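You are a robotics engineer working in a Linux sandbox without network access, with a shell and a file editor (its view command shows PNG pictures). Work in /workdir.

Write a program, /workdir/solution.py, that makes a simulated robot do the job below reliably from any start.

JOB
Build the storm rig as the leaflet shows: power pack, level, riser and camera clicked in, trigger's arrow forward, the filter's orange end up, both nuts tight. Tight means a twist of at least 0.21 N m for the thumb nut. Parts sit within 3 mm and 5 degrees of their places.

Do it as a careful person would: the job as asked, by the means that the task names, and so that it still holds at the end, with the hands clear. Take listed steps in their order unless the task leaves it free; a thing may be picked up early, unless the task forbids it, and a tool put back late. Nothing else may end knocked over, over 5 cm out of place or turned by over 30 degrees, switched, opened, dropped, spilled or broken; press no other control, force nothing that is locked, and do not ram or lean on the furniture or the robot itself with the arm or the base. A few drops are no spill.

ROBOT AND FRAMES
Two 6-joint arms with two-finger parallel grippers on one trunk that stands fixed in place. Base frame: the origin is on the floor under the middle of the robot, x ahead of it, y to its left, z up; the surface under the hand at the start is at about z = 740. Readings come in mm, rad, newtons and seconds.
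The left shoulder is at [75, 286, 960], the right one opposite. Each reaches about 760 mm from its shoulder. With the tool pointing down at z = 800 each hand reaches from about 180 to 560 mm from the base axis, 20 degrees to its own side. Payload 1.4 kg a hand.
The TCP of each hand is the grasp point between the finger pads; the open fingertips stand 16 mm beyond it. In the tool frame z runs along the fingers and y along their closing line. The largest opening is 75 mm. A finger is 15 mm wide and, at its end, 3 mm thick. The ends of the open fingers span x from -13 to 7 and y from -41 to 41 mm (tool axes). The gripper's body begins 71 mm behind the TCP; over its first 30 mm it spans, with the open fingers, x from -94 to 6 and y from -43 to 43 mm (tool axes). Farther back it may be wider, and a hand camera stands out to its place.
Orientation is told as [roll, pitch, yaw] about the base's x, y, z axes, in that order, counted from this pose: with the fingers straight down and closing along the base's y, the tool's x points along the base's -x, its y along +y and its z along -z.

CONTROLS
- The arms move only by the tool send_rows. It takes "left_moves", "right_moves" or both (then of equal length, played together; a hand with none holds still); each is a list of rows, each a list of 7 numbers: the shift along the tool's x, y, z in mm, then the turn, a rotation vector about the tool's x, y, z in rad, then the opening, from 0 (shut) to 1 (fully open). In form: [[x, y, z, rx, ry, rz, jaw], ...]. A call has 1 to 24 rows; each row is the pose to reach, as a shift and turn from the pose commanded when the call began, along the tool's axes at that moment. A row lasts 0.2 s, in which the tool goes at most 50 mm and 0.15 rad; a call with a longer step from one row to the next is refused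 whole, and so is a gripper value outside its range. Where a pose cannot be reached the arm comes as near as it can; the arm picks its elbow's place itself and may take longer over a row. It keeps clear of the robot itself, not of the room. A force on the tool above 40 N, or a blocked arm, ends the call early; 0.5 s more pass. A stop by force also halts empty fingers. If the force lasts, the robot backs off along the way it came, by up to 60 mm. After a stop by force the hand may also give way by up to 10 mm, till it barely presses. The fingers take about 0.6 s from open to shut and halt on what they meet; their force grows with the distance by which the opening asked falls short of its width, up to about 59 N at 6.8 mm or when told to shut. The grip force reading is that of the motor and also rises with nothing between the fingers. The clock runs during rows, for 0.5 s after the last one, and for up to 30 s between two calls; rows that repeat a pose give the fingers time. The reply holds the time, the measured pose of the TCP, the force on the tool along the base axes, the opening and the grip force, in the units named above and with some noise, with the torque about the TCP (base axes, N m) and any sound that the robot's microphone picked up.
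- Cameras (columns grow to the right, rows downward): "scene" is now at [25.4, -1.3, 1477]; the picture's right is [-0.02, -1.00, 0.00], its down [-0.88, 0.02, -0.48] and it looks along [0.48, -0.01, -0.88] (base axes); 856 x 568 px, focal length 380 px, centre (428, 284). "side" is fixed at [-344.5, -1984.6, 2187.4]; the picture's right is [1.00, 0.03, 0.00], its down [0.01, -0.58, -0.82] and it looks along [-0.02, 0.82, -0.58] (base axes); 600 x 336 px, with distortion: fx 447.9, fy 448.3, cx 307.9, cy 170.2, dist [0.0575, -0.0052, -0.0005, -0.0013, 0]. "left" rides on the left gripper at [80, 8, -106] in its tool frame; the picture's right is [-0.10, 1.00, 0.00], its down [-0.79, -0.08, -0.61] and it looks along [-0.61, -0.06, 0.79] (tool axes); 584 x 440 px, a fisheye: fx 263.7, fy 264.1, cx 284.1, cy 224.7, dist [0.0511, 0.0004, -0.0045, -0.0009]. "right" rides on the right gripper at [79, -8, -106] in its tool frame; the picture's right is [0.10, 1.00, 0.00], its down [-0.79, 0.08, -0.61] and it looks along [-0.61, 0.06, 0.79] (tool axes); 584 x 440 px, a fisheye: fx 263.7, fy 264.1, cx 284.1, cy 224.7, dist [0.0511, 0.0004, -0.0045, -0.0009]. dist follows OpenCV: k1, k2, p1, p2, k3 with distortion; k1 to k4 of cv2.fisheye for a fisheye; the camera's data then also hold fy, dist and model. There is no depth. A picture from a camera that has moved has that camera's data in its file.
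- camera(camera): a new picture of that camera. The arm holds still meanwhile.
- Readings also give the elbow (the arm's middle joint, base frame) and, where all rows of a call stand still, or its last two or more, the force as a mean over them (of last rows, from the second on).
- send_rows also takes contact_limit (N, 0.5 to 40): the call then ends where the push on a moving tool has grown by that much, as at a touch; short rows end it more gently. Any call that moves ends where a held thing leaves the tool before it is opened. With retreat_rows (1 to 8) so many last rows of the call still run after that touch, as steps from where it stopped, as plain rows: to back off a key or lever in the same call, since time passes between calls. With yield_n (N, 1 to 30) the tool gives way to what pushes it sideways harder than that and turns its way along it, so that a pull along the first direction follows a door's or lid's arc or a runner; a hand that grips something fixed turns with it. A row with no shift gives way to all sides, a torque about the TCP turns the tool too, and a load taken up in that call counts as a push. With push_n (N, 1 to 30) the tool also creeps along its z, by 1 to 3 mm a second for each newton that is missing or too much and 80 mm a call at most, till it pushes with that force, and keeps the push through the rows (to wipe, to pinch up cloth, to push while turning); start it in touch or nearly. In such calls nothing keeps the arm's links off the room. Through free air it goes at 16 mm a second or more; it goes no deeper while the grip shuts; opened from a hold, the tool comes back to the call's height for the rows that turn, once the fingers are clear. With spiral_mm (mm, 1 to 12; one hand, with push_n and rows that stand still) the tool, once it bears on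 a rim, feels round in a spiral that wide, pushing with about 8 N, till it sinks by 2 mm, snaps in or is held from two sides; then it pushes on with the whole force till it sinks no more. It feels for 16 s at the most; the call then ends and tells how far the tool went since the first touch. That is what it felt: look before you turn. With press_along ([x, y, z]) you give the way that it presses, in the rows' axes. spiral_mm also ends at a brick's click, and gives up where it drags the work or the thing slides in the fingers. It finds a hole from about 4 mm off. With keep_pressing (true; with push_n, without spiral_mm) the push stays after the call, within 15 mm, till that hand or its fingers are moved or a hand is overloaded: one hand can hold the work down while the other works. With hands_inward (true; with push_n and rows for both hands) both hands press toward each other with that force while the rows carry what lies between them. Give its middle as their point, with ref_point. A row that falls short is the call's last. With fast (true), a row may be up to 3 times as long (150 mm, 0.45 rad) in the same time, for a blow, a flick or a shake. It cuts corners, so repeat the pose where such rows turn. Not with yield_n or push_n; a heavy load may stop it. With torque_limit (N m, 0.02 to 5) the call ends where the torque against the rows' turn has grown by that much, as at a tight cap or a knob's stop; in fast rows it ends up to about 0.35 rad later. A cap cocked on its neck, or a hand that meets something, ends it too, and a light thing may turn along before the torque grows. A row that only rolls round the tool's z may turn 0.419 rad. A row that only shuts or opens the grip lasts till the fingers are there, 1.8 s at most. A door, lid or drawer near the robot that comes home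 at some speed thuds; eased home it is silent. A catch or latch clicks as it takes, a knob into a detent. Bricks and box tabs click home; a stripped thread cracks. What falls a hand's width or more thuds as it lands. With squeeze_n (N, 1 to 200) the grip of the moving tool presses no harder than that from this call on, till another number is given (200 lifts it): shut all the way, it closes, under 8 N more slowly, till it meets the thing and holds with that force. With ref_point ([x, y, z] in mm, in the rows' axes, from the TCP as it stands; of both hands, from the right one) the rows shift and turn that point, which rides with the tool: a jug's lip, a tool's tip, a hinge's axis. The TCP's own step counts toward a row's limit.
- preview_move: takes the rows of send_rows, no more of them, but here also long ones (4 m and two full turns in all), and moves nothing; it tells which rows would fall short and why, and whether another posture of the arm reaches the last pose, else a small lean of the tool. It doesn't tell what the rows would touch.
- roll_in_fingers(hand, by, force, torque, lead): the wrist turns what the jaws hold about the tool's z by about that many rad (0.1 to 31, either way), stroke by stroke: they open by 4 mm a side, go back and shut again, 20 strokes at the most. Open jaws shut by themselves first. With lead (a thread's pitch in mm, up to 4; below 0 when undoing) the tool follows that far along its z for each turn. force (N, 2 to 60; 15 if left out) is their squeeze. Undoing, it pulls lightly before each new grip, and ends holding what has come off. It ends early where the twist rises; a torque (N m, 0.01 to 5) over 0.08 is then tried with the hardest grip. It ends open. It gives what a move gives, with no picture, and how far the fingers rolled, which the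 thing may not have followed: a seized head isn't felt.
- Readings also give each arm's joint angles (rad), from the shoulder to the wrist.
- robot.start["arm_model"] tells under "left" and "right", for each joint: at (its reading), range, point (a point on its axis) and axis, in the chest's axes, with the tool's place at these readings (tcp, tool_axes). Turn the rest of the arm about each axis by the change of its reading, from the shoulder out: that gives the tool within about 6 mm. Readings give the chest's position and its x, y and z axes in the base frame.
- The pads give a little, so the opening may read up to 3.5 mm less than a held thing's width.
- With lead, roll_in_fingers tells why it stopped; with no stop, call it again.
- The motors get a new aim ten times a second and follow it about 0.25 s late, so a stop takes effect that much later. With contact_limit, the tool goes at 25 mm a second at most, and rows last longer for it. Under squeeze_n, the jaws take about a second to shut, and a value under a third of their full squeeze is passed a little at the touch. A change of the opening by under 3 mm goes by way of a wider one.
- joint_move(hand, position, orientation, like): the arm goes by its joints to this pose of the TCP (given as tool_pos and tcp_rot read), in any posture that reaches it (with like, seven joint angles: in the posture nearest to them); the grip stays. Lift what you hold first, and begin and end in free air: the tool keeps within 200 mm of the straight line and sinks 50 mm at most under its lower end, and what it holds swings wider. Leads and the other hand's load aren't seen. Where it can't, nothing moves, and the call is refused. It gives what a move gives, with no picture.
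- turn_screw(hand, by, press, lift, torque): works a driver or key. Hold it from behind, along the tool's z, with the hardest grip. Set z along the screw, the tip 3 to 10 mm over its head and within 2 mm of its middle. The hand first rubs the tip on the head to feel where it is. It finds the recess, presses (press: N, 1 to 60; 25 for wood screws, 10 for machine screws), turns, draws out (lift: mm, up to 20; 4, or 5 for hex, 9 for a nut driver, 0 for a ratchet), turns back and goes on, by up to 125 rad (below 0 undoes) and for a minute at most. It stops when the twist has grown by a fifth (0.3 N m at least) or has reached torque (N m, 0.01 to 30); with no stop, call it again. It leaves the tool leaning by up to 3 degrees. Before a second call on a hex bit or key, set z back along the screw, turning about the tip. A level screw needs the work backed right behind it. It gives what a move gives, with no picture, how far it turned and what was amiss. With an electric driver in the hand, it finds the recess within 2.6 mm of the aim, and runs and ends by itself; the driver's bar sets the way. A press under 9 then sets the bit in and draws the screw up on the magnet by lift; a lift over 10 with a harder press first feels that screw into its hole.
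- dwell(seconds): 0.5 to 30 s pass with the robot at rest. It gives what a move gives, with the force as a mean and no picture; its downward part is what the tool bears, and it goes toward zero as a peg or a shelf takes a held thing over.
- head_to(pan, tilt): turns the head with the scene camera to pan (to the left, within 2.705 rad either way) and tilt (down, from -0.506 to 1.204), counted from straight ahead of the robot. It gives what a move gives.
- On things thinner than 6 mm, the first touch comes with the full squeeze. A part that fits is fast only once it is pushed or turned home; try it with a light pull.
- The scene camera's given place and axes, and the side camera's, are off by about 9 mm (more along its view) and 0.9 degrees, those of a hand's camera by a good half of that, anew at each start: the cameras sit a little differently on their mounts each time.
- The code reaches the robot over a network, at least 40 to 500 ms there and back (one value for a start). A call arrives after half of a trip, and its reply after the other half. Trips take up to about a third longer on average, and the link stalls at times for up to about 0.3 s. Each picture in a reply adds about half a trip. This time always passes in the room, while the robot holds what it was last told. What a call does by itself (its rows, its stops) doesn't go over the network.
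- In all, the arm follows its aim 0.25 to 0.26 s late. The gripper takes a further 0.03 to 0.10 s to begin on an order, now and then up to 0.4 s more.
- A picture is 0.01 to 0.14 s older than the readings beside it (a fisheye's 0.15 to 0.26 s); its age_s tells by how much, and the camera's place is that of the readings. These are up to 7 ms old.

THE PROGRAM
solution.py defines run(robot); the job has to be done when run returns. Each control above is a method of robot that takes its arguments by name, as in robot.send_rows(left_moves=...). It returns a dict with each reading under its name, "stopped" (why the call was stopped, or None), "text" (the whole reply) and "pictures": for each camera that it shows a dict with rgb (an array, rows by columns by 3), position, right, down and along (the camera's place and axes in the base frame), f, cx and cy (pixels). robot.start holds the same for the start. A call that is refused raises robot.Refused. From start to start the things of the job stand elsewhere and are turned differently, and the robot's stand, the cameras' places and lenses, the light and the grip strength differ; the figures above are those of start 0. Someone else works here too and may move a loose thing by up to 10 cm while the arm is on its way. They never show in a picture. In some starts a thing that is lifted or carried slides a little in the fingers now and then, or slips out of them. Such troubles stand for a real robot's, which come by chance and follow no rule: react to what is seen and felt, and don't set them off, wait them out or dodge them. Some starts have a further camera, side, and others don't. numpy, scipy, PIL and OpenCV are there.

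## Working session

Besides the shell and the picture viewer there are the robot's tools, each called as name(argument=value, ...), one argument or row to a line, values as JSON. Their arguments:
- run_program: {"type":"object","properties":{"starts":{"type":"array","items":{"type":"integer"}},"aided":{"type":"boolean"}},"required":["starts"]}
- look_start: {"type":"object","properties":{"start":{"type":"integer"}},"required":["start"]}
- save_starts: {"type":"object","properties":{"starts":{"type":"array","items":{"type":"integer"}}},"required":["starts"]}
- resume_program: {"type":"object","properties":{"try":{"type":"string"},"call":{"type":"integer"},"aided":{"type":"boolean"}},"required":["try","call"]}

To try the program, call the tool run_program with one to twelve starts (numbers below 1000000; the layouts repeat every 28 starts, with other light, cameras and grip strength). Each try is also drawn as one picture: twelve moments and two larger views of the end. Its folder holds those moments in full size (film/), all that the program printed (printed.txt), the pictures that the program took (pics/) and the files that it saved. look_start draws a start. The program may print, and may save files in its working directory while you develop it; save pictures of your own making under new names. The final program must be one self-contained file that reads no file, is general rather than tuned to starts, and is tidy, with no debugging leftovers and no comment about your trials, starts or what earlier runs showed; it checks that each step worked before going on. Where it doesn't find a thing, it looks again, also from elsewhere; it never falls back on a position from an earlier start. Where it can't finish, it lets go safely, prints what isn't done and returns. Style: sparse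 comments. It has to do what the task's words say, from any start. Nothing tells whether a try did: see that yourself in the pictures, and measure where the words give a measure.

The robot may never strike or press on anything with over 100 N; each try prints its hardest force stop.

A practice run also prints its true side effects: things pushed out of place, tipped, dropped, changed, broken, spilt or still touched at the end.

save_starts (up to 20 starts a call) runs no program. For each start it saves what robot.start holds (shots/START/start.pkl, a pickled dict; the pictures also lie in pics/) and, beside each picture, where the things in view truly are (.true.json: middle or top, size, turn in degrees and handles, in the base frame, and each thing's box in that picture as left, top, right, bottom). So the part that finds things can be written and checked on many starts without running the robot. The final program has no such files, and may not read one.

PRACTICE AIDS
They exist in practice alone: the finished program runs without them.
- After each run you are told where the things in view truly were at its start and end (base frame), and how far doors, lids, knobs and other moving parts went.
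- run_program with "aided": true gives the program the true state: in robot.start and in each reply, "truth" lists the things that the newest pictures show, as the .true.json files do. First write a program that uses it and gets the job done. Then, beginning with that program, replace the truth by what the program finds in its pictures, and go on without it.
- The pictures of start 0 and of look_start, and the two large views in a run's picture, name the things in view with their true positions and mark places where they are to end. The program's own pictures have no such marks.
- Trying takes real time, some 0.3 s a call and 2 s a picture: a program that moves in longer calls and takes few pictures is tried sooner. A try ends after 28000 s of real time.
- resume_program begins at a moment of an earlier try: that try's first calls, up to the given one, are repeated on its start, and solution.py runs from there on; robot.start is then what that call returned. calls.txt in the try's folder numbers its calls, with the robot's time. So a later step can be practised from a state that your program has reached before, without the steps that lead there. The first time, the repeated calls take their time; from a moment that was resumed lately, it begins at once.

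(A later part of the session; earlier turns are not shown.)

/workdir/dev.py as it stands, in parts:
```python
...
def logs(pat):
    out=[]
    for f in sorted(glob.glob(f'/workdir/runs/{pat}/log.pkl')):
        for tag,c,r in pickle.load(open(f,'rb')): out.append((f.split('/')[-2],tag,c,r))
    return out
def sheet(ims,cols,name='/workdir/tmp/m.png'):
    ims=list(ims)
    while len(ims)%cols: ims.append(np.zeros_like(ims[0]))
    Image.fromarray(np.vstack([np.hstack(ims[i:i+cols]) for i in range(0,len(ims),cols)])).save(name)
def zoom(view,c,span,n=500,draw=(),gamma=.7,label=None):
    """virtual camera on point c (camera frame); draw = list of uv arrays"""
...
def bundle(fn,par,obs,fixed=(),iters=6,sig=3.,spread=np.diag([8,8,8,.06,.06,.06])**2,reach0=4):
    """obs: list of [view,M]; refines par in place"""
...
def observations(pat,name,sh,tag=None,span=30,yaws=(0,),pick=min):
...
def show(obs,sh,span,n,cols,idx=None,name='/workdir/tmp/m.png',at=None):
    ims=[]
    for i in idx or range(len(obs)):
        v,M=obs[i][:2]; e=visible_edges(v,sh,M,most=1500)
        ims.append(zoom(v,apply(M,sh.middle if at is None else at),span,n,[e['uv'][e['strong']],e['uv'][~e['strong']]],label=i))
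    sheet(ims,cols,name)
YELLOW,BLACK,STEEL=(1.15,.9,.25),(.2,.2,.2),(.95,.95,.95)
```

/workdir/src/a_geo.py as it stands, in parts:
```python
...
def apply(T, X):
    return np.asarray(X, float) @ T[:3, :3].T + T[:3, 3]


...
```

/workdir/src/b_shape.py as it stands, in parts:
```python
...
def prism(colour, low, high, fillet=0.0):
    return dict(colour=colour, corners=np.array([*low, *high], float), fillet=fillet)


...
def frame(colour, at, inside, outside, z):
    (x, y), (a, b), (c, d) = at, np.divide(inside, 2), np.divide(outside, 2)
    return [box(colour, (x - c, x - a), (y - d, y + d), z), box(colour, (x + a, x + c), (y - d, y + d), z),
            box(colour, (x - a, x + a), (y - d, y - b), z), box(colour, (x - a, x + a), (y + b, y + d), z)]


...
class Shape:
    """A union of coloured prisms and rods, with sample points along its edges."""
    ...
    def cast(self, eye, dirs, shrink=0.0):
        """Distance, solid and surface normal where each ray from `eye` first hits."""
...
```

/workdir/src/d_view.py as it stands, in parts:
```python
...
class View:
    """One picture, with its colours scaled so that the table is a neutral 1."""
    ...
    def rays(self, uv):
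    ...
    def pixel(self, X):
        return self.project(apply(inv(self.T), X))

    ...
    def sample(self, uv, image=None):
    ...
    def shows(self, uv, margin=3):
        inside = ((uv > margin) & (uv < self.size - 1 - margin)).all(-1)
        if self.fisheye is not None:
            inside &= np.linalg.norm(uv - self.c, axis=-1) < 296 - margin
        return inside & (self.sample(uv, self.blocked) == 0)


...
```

View /workdir/tmp/m2.png

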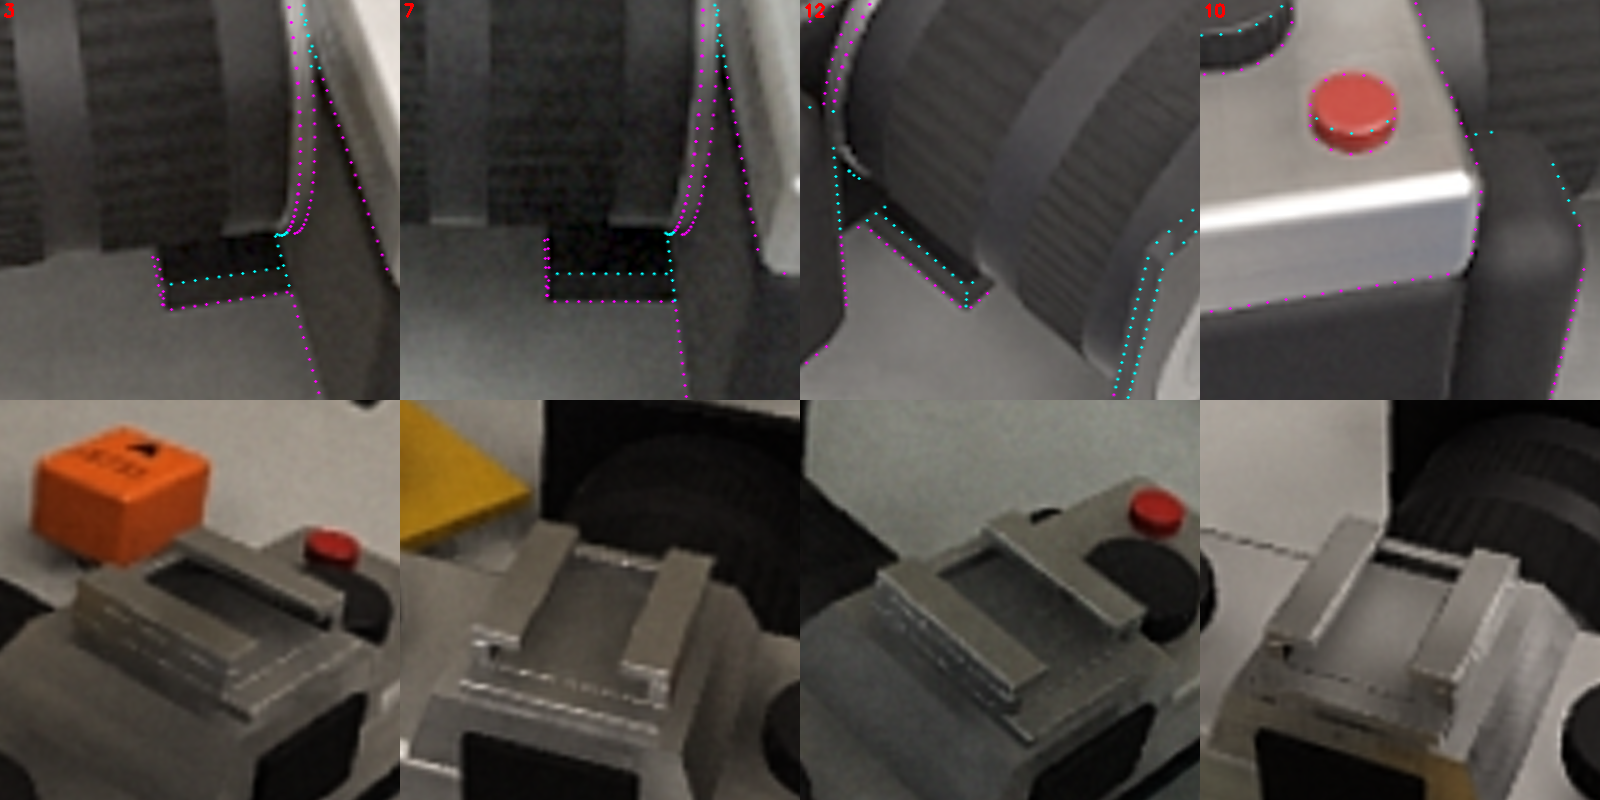

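View /workdir/tmp/m3.png

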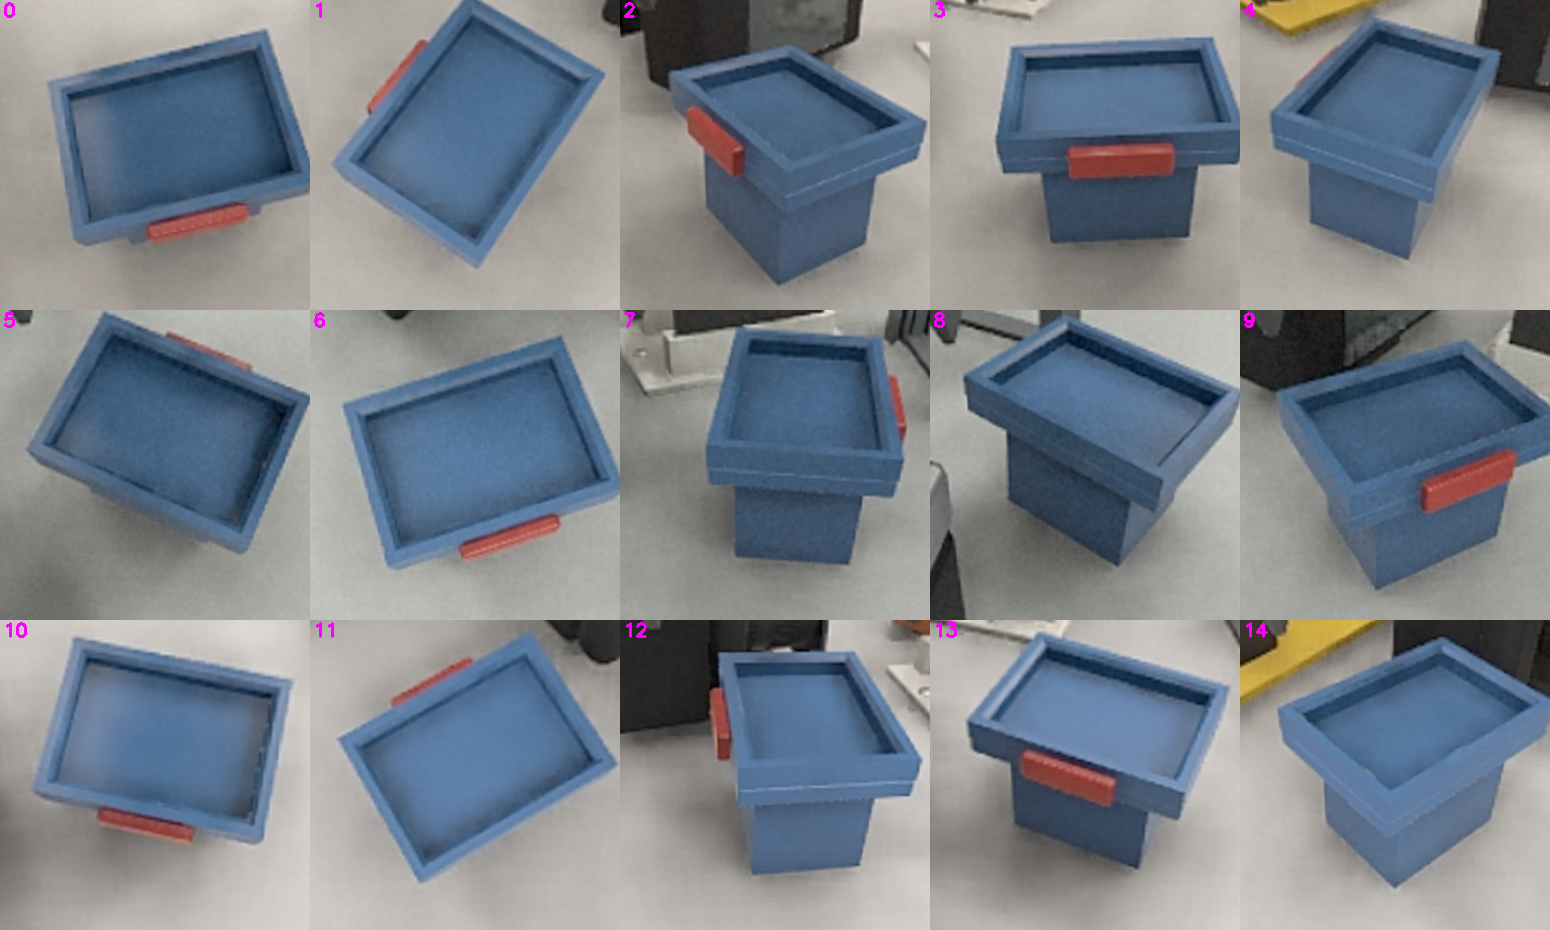

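View /workdir/tmp/m.png

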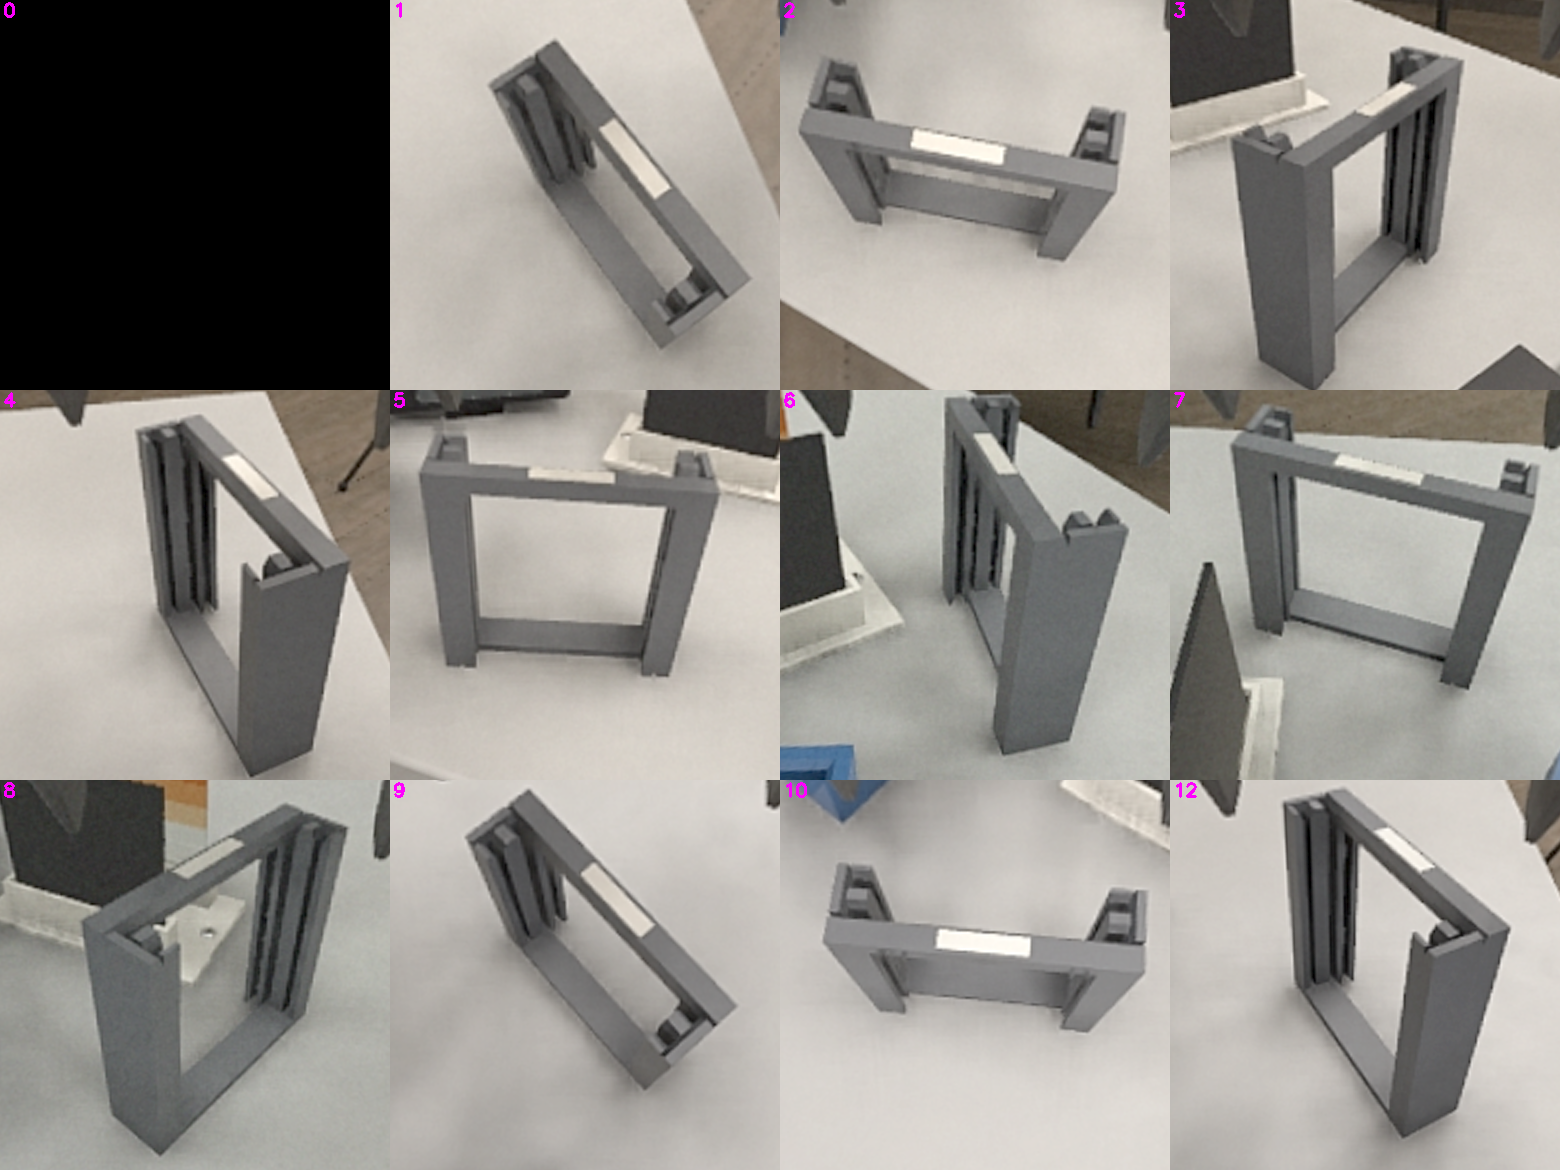

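```bash
cd /workdir && cat > tmp/riser.py <<'E'
exec(open('dev.py').read())
BLUE,RED,GREY,WHITE=(.28,.45,.75),(1.1,.25,.25),(.4,.41,.43),(1.25,1.25,1.2)
def fn(a,b,c,d,ia,ib,z0,z1,z2,lx,ly,l0,l1):
    return [box(BLUE,a,b,(0,z0)),box(BLUE,c,d,(z0,z1))]+frame(BLUE,(0,0),(ia,ib),(c,d),(z1,z2))+[box(RED,(c/2-1,lx),ly,(l0,l1),.8)]
par=dict(a=36,b=46,c=48,d=66,ia=39,ib=56,z0=40,z1=45,z2=52,lx=28,ly=28,l0=41,l1=49)
obs=observations('007*','camera riser',Shape(fn(**par)))
sh=bundle(fn,par,obs,fixed=('d','z2'),iters=10)
show(obs,sh,100,390,4,[0,2,3,12],name='tmp/m1.png')
def fn(w,y0,y1,h,h2,iw,by,bz,lw,l0,l1,fz,fy,sw,r0,r1,m0,m1,f1,g):
    S=[box(GREY,w,(by,y1),(bz,h)),box(WHITE,lw,(l0,l1),(h-1,h+.1)),box(GREY,w-2,(y0,fy),(0,fz))]
    for s in (-1,1):
        sp=lambda a,b:tuple(sorted((s*a,s*b)))
        S+=[box(GREY,sp(sw/2,w/2),(y0,y1),(0,h2)),box(GREY,sp(iw/2,w/2),(g,y1),(0,h2))]+[box(GREY,sp(iw/2+1,w/2),y,(0,h2)) for y in ((r0,r1),(m0,m1),(y0,f1))]
    return S
par=dict(w=84,y0=-11.5,y1=11.5,h=83,h2=80,iw=62,by=4,bz=78,lw=24,l0=5,l1=10.5,fz=3,fy=4,sw=77,r0=3.5,r1=6,m0=-5,m1=0,f1=-9,g=9.5)
obs=observations('007*','filter holder',Shape(fn(**par)))
sh=bundle(fn,par,obs,fixed=('w','y1','h'),iters=10)
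show(obs,sh,130,390,4,[0,2,4,9],name='tmp/m2.png')
ims=[zoom(obs[i][0],apply(obs[i][1],(x,0,80)),36,390,gamma=.6) for i,x in ((0,36),(1,-36),(9,36),(5,-36))]
ims2=[zoom(obs[i][0],apply(obs[i][1],(x,0,4)),40,390,gamma=.6) for i,x in ((0,-36),(2,-36),(6,36),(7,-36))]
sheet([np.array(Image.open('tmp/m1.png')),np.array(Image.open('tmp/m2.png')),np.hstack(ims),np.hstack(ims2)],1,'tmp/m3.png')
E
python tmp/riser.py; python - <<'E'
exec(open('/workdir/dev.py').read())
ims=[]
for name,span,pat,sel in (('lightning trigger',80,'007*',range(0,12,2)),('bubble level',55,'007*',range(3)),('thumb nut',55,'007*',range(3)),('power pack',110,'007*',range(3)),('round weight',85,'008*',range(3)),('roof post',110,'008*',range(3)),('square dark filter',190,'007*',range(3)),('tall graduated filter',190,'008*',range(0,18,6)),('rain roof',300,'008*',range(0,24,8))):
    L=[l for l in logs(pat) if l[1]==name]
    for i in sel:
        run,tg,c,r=L[i]; v=View(r['pictures'][c]); ts=[t for t in r['truth'] if t['name']==name]
        C=[np.array(t['centre']) for t in ts]
        if name=='roof post': C=[np.r_[c_[:2],z] for c_ in C for z in (770,930)]
        c_=min(C,key=lambda c_:np.linalg.norm(v.pixel(c_)-v.c+[0,40]))
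        ims.append(zoom(v,apply(inv(v.T),c_),span,270))
sheet(ims,6)
E
```

```text
a=36.3, b=46.3, c=48.1, ia=38.1, ib=56.5, z0=39.6, z1=45.1, lx=28.0, ly=28.1, l0=40.4, l1=48.5
shares [0.95 0.91 0.7  0.94 0.69 0.85 0.92 0.86 0.82 0.74 0.83 0.95 0.6  0.88 0.66]
y0=-11.4, h2=82.7, iw=62.3, by=4.7, bz=76.9, lw=24.3, l0=5.0, l1=10.2, fz=3.5, fy=3.1, sw=84.0, r0=3.6, r1=6.5, m0=-6.0, m1=0.2, f1=-8.5, g=8.7
shares [0.85 0.9  0.92 0.88 0.95 0.9  0.94 0.84 0.91 0.86 0.91 0.9  0.85]
```

View /workdir/tmp/m3.png

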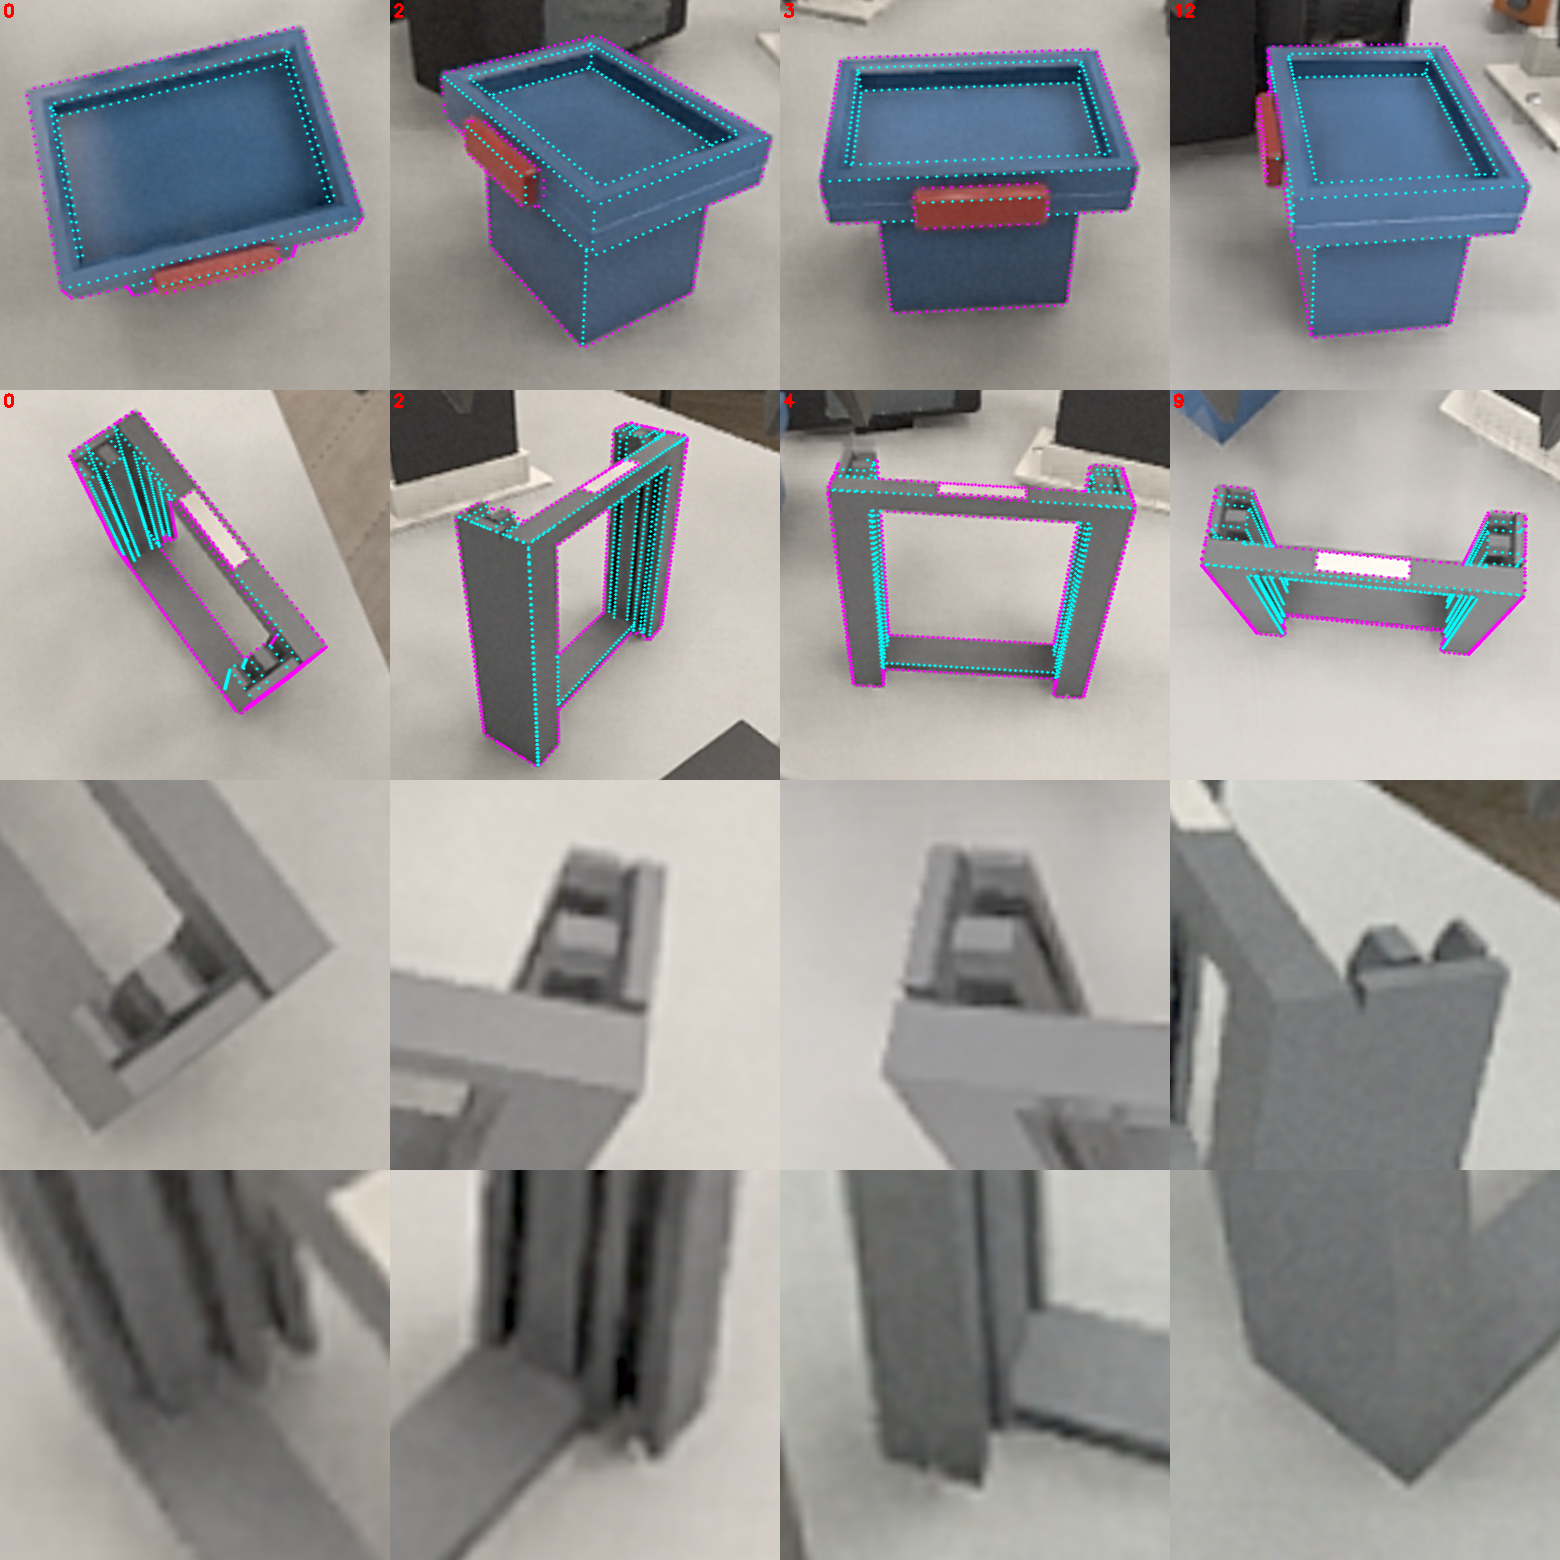

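View /workdir/tmp/m.png

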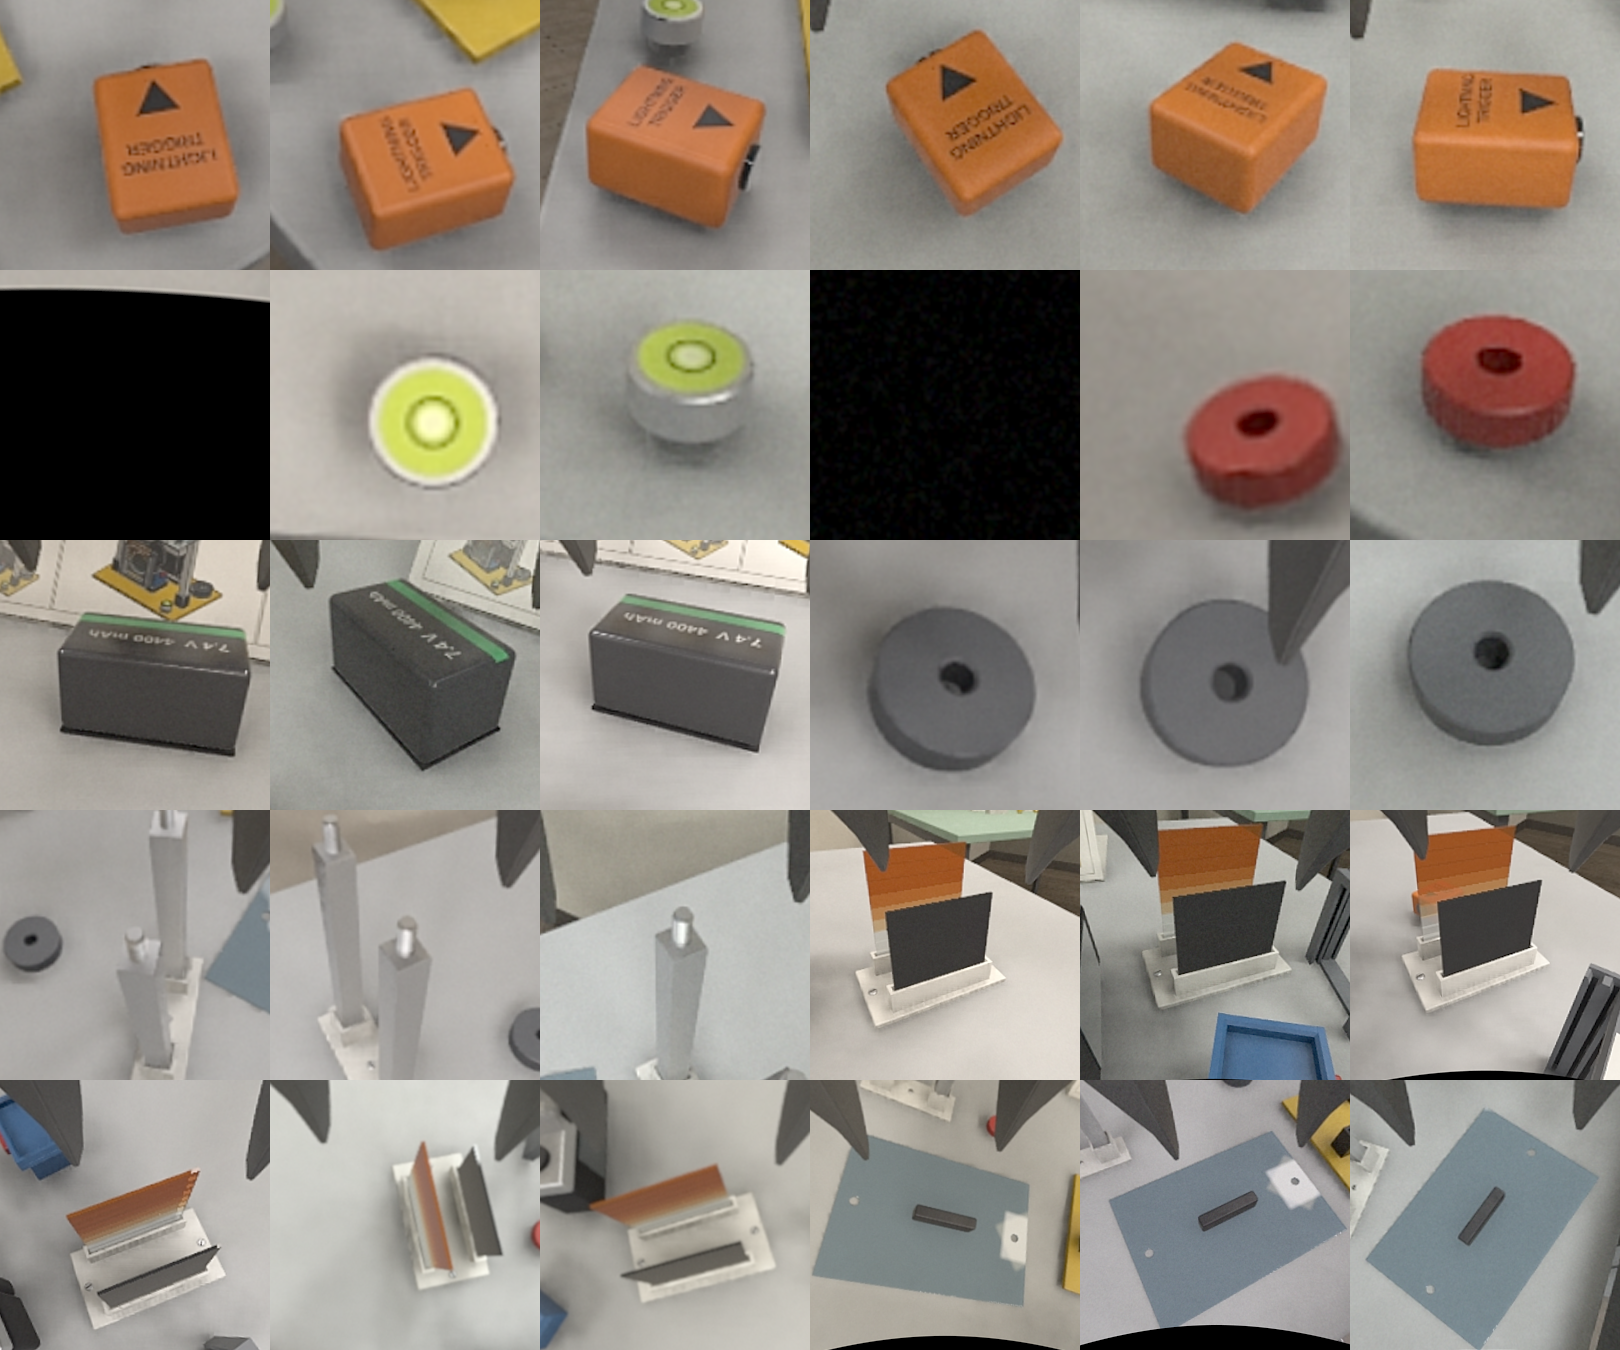

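```bash
cd /workdir && cat > tmp/small.py <<'E'
exec(open('dev.py').read())
BLUE,RED,GREY,WHITE,ORANGE,LIME,GREEN,SLATE=(.28,.45,.75),(1.0,.22,.2),(.4,.41,.43),(1.25,1.25,1.2),(1.2,.5,.17),(1.0,1.15,.3),(.3,.85,.45),(.55,.68,.78)
out=[]
def do(name,pat,fn,par,fixed,span,idx,tag=None,**k):
    obs=observations(pat,name,Shape(fn(**par)),tag); print(name,len(obs))
    sh=bundle(fn,par,obs,fixed=fixed,iters=10); show(obs,sh,span,260,3,[i%len(obs) for i in idx],**k); out.append(np.array(Image.open('tmp/m.png')))
    cols=[]
    for v,M,_ in obs:
        g=np.stack(np.meshgrid(np.arange(0,584,2),np.arange(0,440,2)),-1).reshape(-1,2); t,w,n=sh.cast(inv(M)[:3,3],v.rays(g)@M[:3,:3]); ok=np.isfinite(t)&v.shows(g)
        cols.append([np.median(v.sample(g[ok&(w==i)]),0) if (ok&(w==i)).sum()>3 else [np.nan]*3 for i in range(len(sh.solids))])
    print('colours',np.nanmedian(np.array(cols),0).round(2).tolist())
def fn(w,y0,y1,z0,h,ay0,ay1,aw,ld,lz,ly):
    return [box(ORANGE,w,(y0,y1),(z0,h),2.5),prism(BLACK,*[[(-.05,ay0,z),(.05,ay0,z),(aw/2,ay1,z),(-aw/2,ay1,z)] for z in (h-1,h+.1)]),rod(BLACK,ld,(0,lz),(ly,y0+1),1)]
do('lightning trigger','007*',fn,dict(w=34,y0=-19.5,y1=22.5,z0=6,h=30,ay0=-15,ay1=-6,aw=11,ld=13,lz=18,ly=-22.5),('w','y1','h'),70,[0,4,10])
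def fn(d,z0,h,ld,rd,fd): return [rod(STEEL,d,(0,0),(z0,h-.2),fillet=1),rod(LIME,ld,(0,0),(h-1,h-.1),bore=rd),rod((.6,.6,.6),fd,(0,0),(0,z0))]
do('bubble level','007*',fn,dict(d=25,z0=6,h=19,ld=21.5,rd=9,fd=17),('d','h'),50,[0,1,2])
def fn(d,z0,h,b,fd): return [rod(RED,d,(0,0),(z0,h),fillet=.7,bore=b),rod(RED,fd,(0,0),(0,z0),bore=b),rod(BLACK,b,(0,0),(0,h-.3))]
do('thumb nut','007*',fn,dict(d=30,z0=4,h=14,b=8,fd=16),('d','h'),50,[0,1,2])
def fn(w,d,h,a,b,z,g0,g1,gw): return [box(BLACK,w,d,(z,h),2),box(BLACK,a,b,(0,z)),box(GREEN,gw,(g0,g1),(h-1,h+.1))]
do('power pack','007*',fn,dict(w=70,d=38,h=40,a=71,b=39,z=2,g0=-16,g1=-10,gw=64),('a','h'),100,[0,1,2])
def fn(d,h,b): return [rod(GREY,d,(0,0),(0,h),fillet=1,bore=b),rod(BLACK,b,(0,0),(0,h-.5))]
do('round weight','008*',fn,dict(d=50,h=16,b=10),('d',),80,[0,1,2])
def fn(w,d,t,hx,hd,bw,bd,h,by): return [box(SLATE,w,d,(0,t)),box(BLACK,bw,(by-bd/2,by+bd/2),(t,h),1.5)]+[rod((1,1,1),hd,(s*hx,0),(t-.5,t+.1)) for s in (-1,1)]
do('rain roof','008*',fn,dict(w=230,d=160,t=3,hx=97,hd=10,bw=66,bd=12,h=24,by=0),('w','h'),260,[0,9,17])
sheet(out,2)
E
python tmp/small.py 2>&1 | grep -v Warn; cp tmp/m.png tmp/m1.png; python - <<'E'
exec(open('/workdir/dev.py').read())
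L=[l for l in logs('008_start[025]*') if l[1]=='jaw']
print([(l[0],l[2],l[3][l[2]+'_grip_width']) for l in L][:10])
L=[l for l in logs('008_start0') if l[1]=='jaw' and l[2]=='right']+[l for l in logs('008_start21') if l[1]=='jaw' and l[2]=='left']
sheet([(255*(L[i][3]['pictures'][L[i][2]]['rgb'][140:]/255)**.55).astype(np.uint8) for i in (0,2,4,5,7,9)],3)
E
```

```text
  print('colours',np.nanmedian(np.array(cols),0).round(2).tolist())
lightning trigger 12
y0=-19.8, z0=5.8, ay0=-15.0?0.3, ay1=-4.9, aw=12.3?0.4, ld=13.2?0.4, lz=17.9?0.4, ly=-22.4
shares [1.   0.97 0.98 0.98 0.69 0.91 0.88 1.   0.94 0.82 0.81 0.39]
colours [[1.09, 0.55, 0.25], [0.31, 0.23, 0.18], [0.33, 0.25, 0.24]]
bubble level 4
z0=0.2?0.8, ld=24.7, rd=8.2, fd=17.1?3.0
shares [1.   0.88 1.   0.96]
colours [[0.97, 1.02, 0.78], [1.11, 1.24, 0.42], [nan, nan, nan]]
thumb nut 4
z0=5.0, b=8.4, fd=16.0?3.0
shares [0.76 0.99 0.95 0.94]
colours [[0.92, 0.3, 0.26], [nan, nan, nan], [0.33, 0.03, 0.01]]
power pack 3
w=71.6?1.4, d=38.8?0.8, b=37.4?0.8, z=-0.4?0.8, g0=-14.4?0.4, g1=-8.5, gw=64.1?1.7
shares [0.98 0.98 0.98]
colours [[0.28, 0.28, 0.29], [nan, nan, nan], [0.52, 0.73, 0.54]]
round weight 4
h=14.3?0.5, b=11.0
shares [0.94 0.92 0.98 0.93]
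colours [[0.47999998927116394, 0.49000000953674316, 0.5199999809265137], [0.10999999940395355, 0.10999999940395355, 0.11999999731779099]]
rain roof 24
d=160.2, t=3.1, hx=96.4, hd=8.0, bw=69.0, bd=13.4, by=-0.1
shares [0.88 0.93 0.91 0.86 0.91 0.88 0.52 0.84 0.9  0.97 0.9  0.98 0.9  0.95 0.91 0.97 0.99 0.9  0.97 0.98 0.98 0.99 0.98 0.89]
colours [[0.58, 0.67, 0.74], [0.32, 0.32, 0.33], [0.9, 0.9, 0.9], [0.79, 0.8, 0.81]]Traceback (most recent call last):
  File "<stdin>", line 3, in <module>
KeyError: 'right_grip_width'
```

View /workdir/tmp/m1.png

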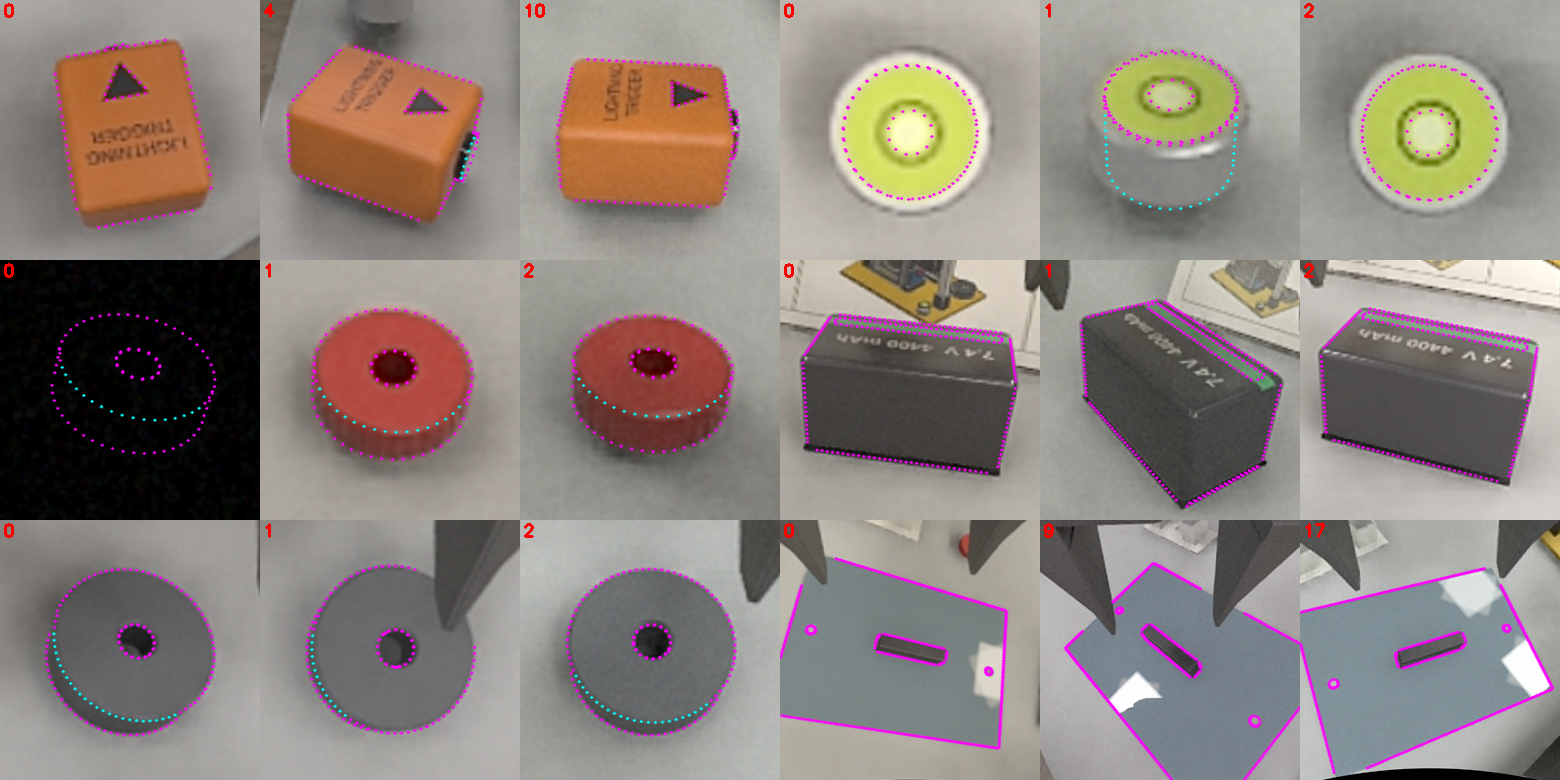

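View /workdir/tmp/m.png

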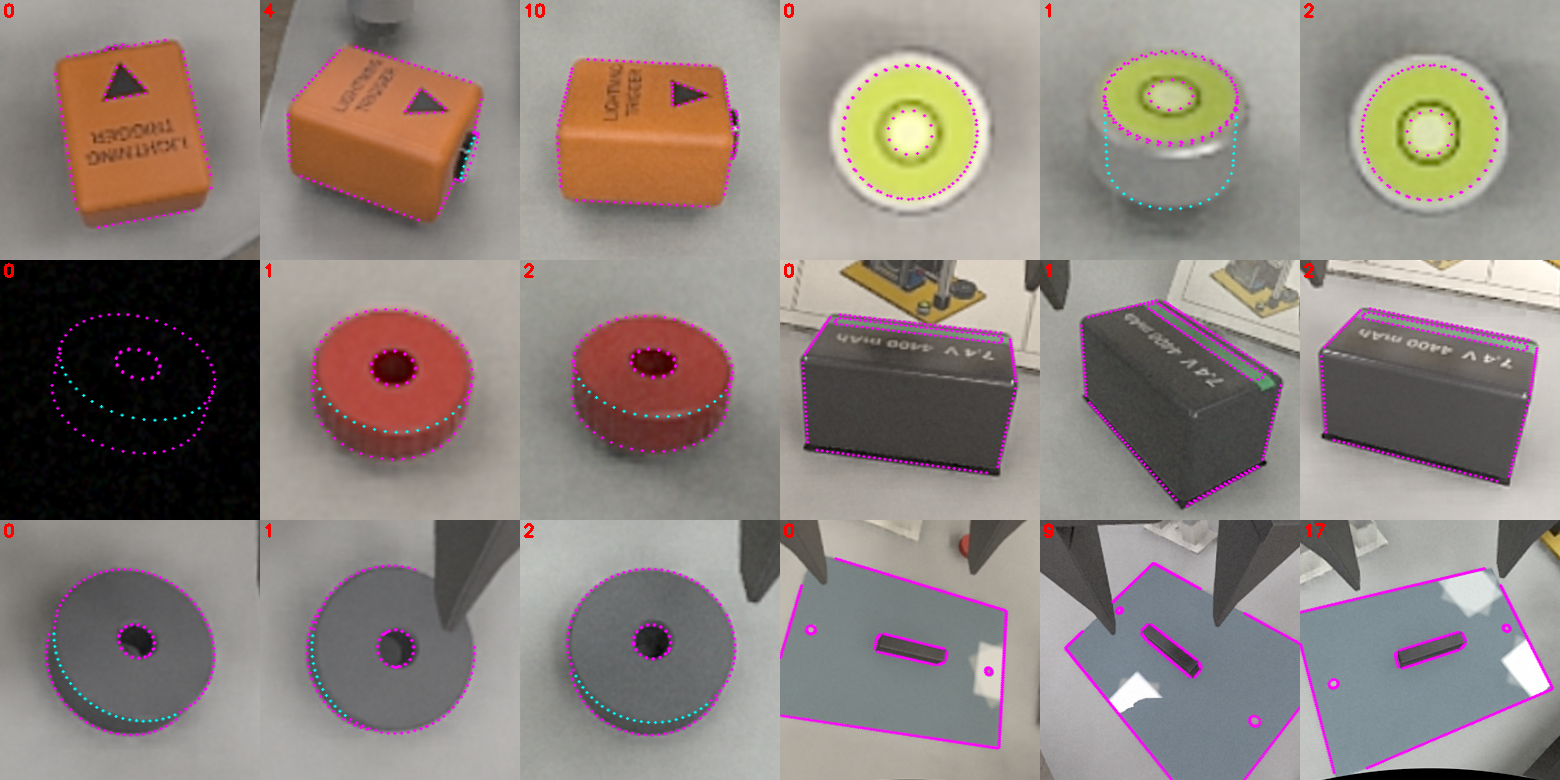

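```bash
cd /workdir && cat tmp/relog.py; python - <<'E'
exec(open('/workdir/dev.py').read())
L=[l for l in logs('008_start0') if l[1]=='jaw' and l[2]=='right']+[l for l in logs('008_start21') if l[1]=='jaw' and l[2]=='left']
print(L[0][3].keys())
sheet([(255*(L[i][3]['pictures'][L[i][2]]['rgb'][140:]/255)**.55).astype(np.uint8) for i in (0,2,4,5,7,9)],3)
E
```

```text
exec(open('dev.py').read())
import kin
mount={}
for h in ('left','right'):
    ms=[]
    for s in range(28):
        st=pickle.load(open(f'shots/{s}/start.pkl','rb'))
        ms.append(untwist(inv(pose(st[h+'_tool_pos'],kin.rot_of(st[h+'_tcp_rot'])))@View(st['pictures'][h]).told))
    print(h,np.mean(ms,0).round(4).tolist(),np.std(ms,0).round(4).tolist()); mount[h]=twist(np.mean(ms,0))
for d in sorted(glob.glob('runs/008_*')):
    s=int(d.split('start')[1]); T={}
    for f in glob.glob(f'shots/{s}/pics/*.true.json'):
        for t in json.load(open(f))['things']: T[(t['name'],tuple(t['centre']))]=t
    T=list(T.values()); log=[]; prev=None
    fs=sorted(glob.glob(d+'/pics/*.json'),key=lambda f:int(f.split('/')[-1].split('_')[0]))
    for f in fs:
        c=f.split('_')[-1][:-5]
        if f.split('/')[-1].startswith('000'): continue
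        p=json.load(open(f)); p['rgb']=np.array(Image.open(f[:-4]+'png').convert('RGB'))
        r={'pictures':{c:p},'truth':T}; tag='scene'
        if c!='scene':
            W=View(p).told@inv(mount[c]); r['tool']=W; r['q']=kin.ik(c,W[:3,3],W[:3,:3])[0]
            def miss(t):
                o=[]
                for z in ([930,770] if t['name']=='roof post' else [t['centre'][2]]):
                    x=apply(inv(W),[*t['centre'][:2],z]); o.append(max(abs(x[0])/13,abs(x[1])/34,(x[2]<25)*9))
                return min(o)
            t=min(T,key=miss); tag=t['name'] if miss(t)<1.3 and abs(W[2,2])<.9999 else 'jaw'
        log.append((tag,c,r))
    pickle.dump(log,open(d+'/log.pkl','wb')); print(s,' '.join(l[1][0]+':'+l[0].split()[-1][:3] for l in log))
dict_keys(['pictures', 'truth', 'tool', 'q'])
```

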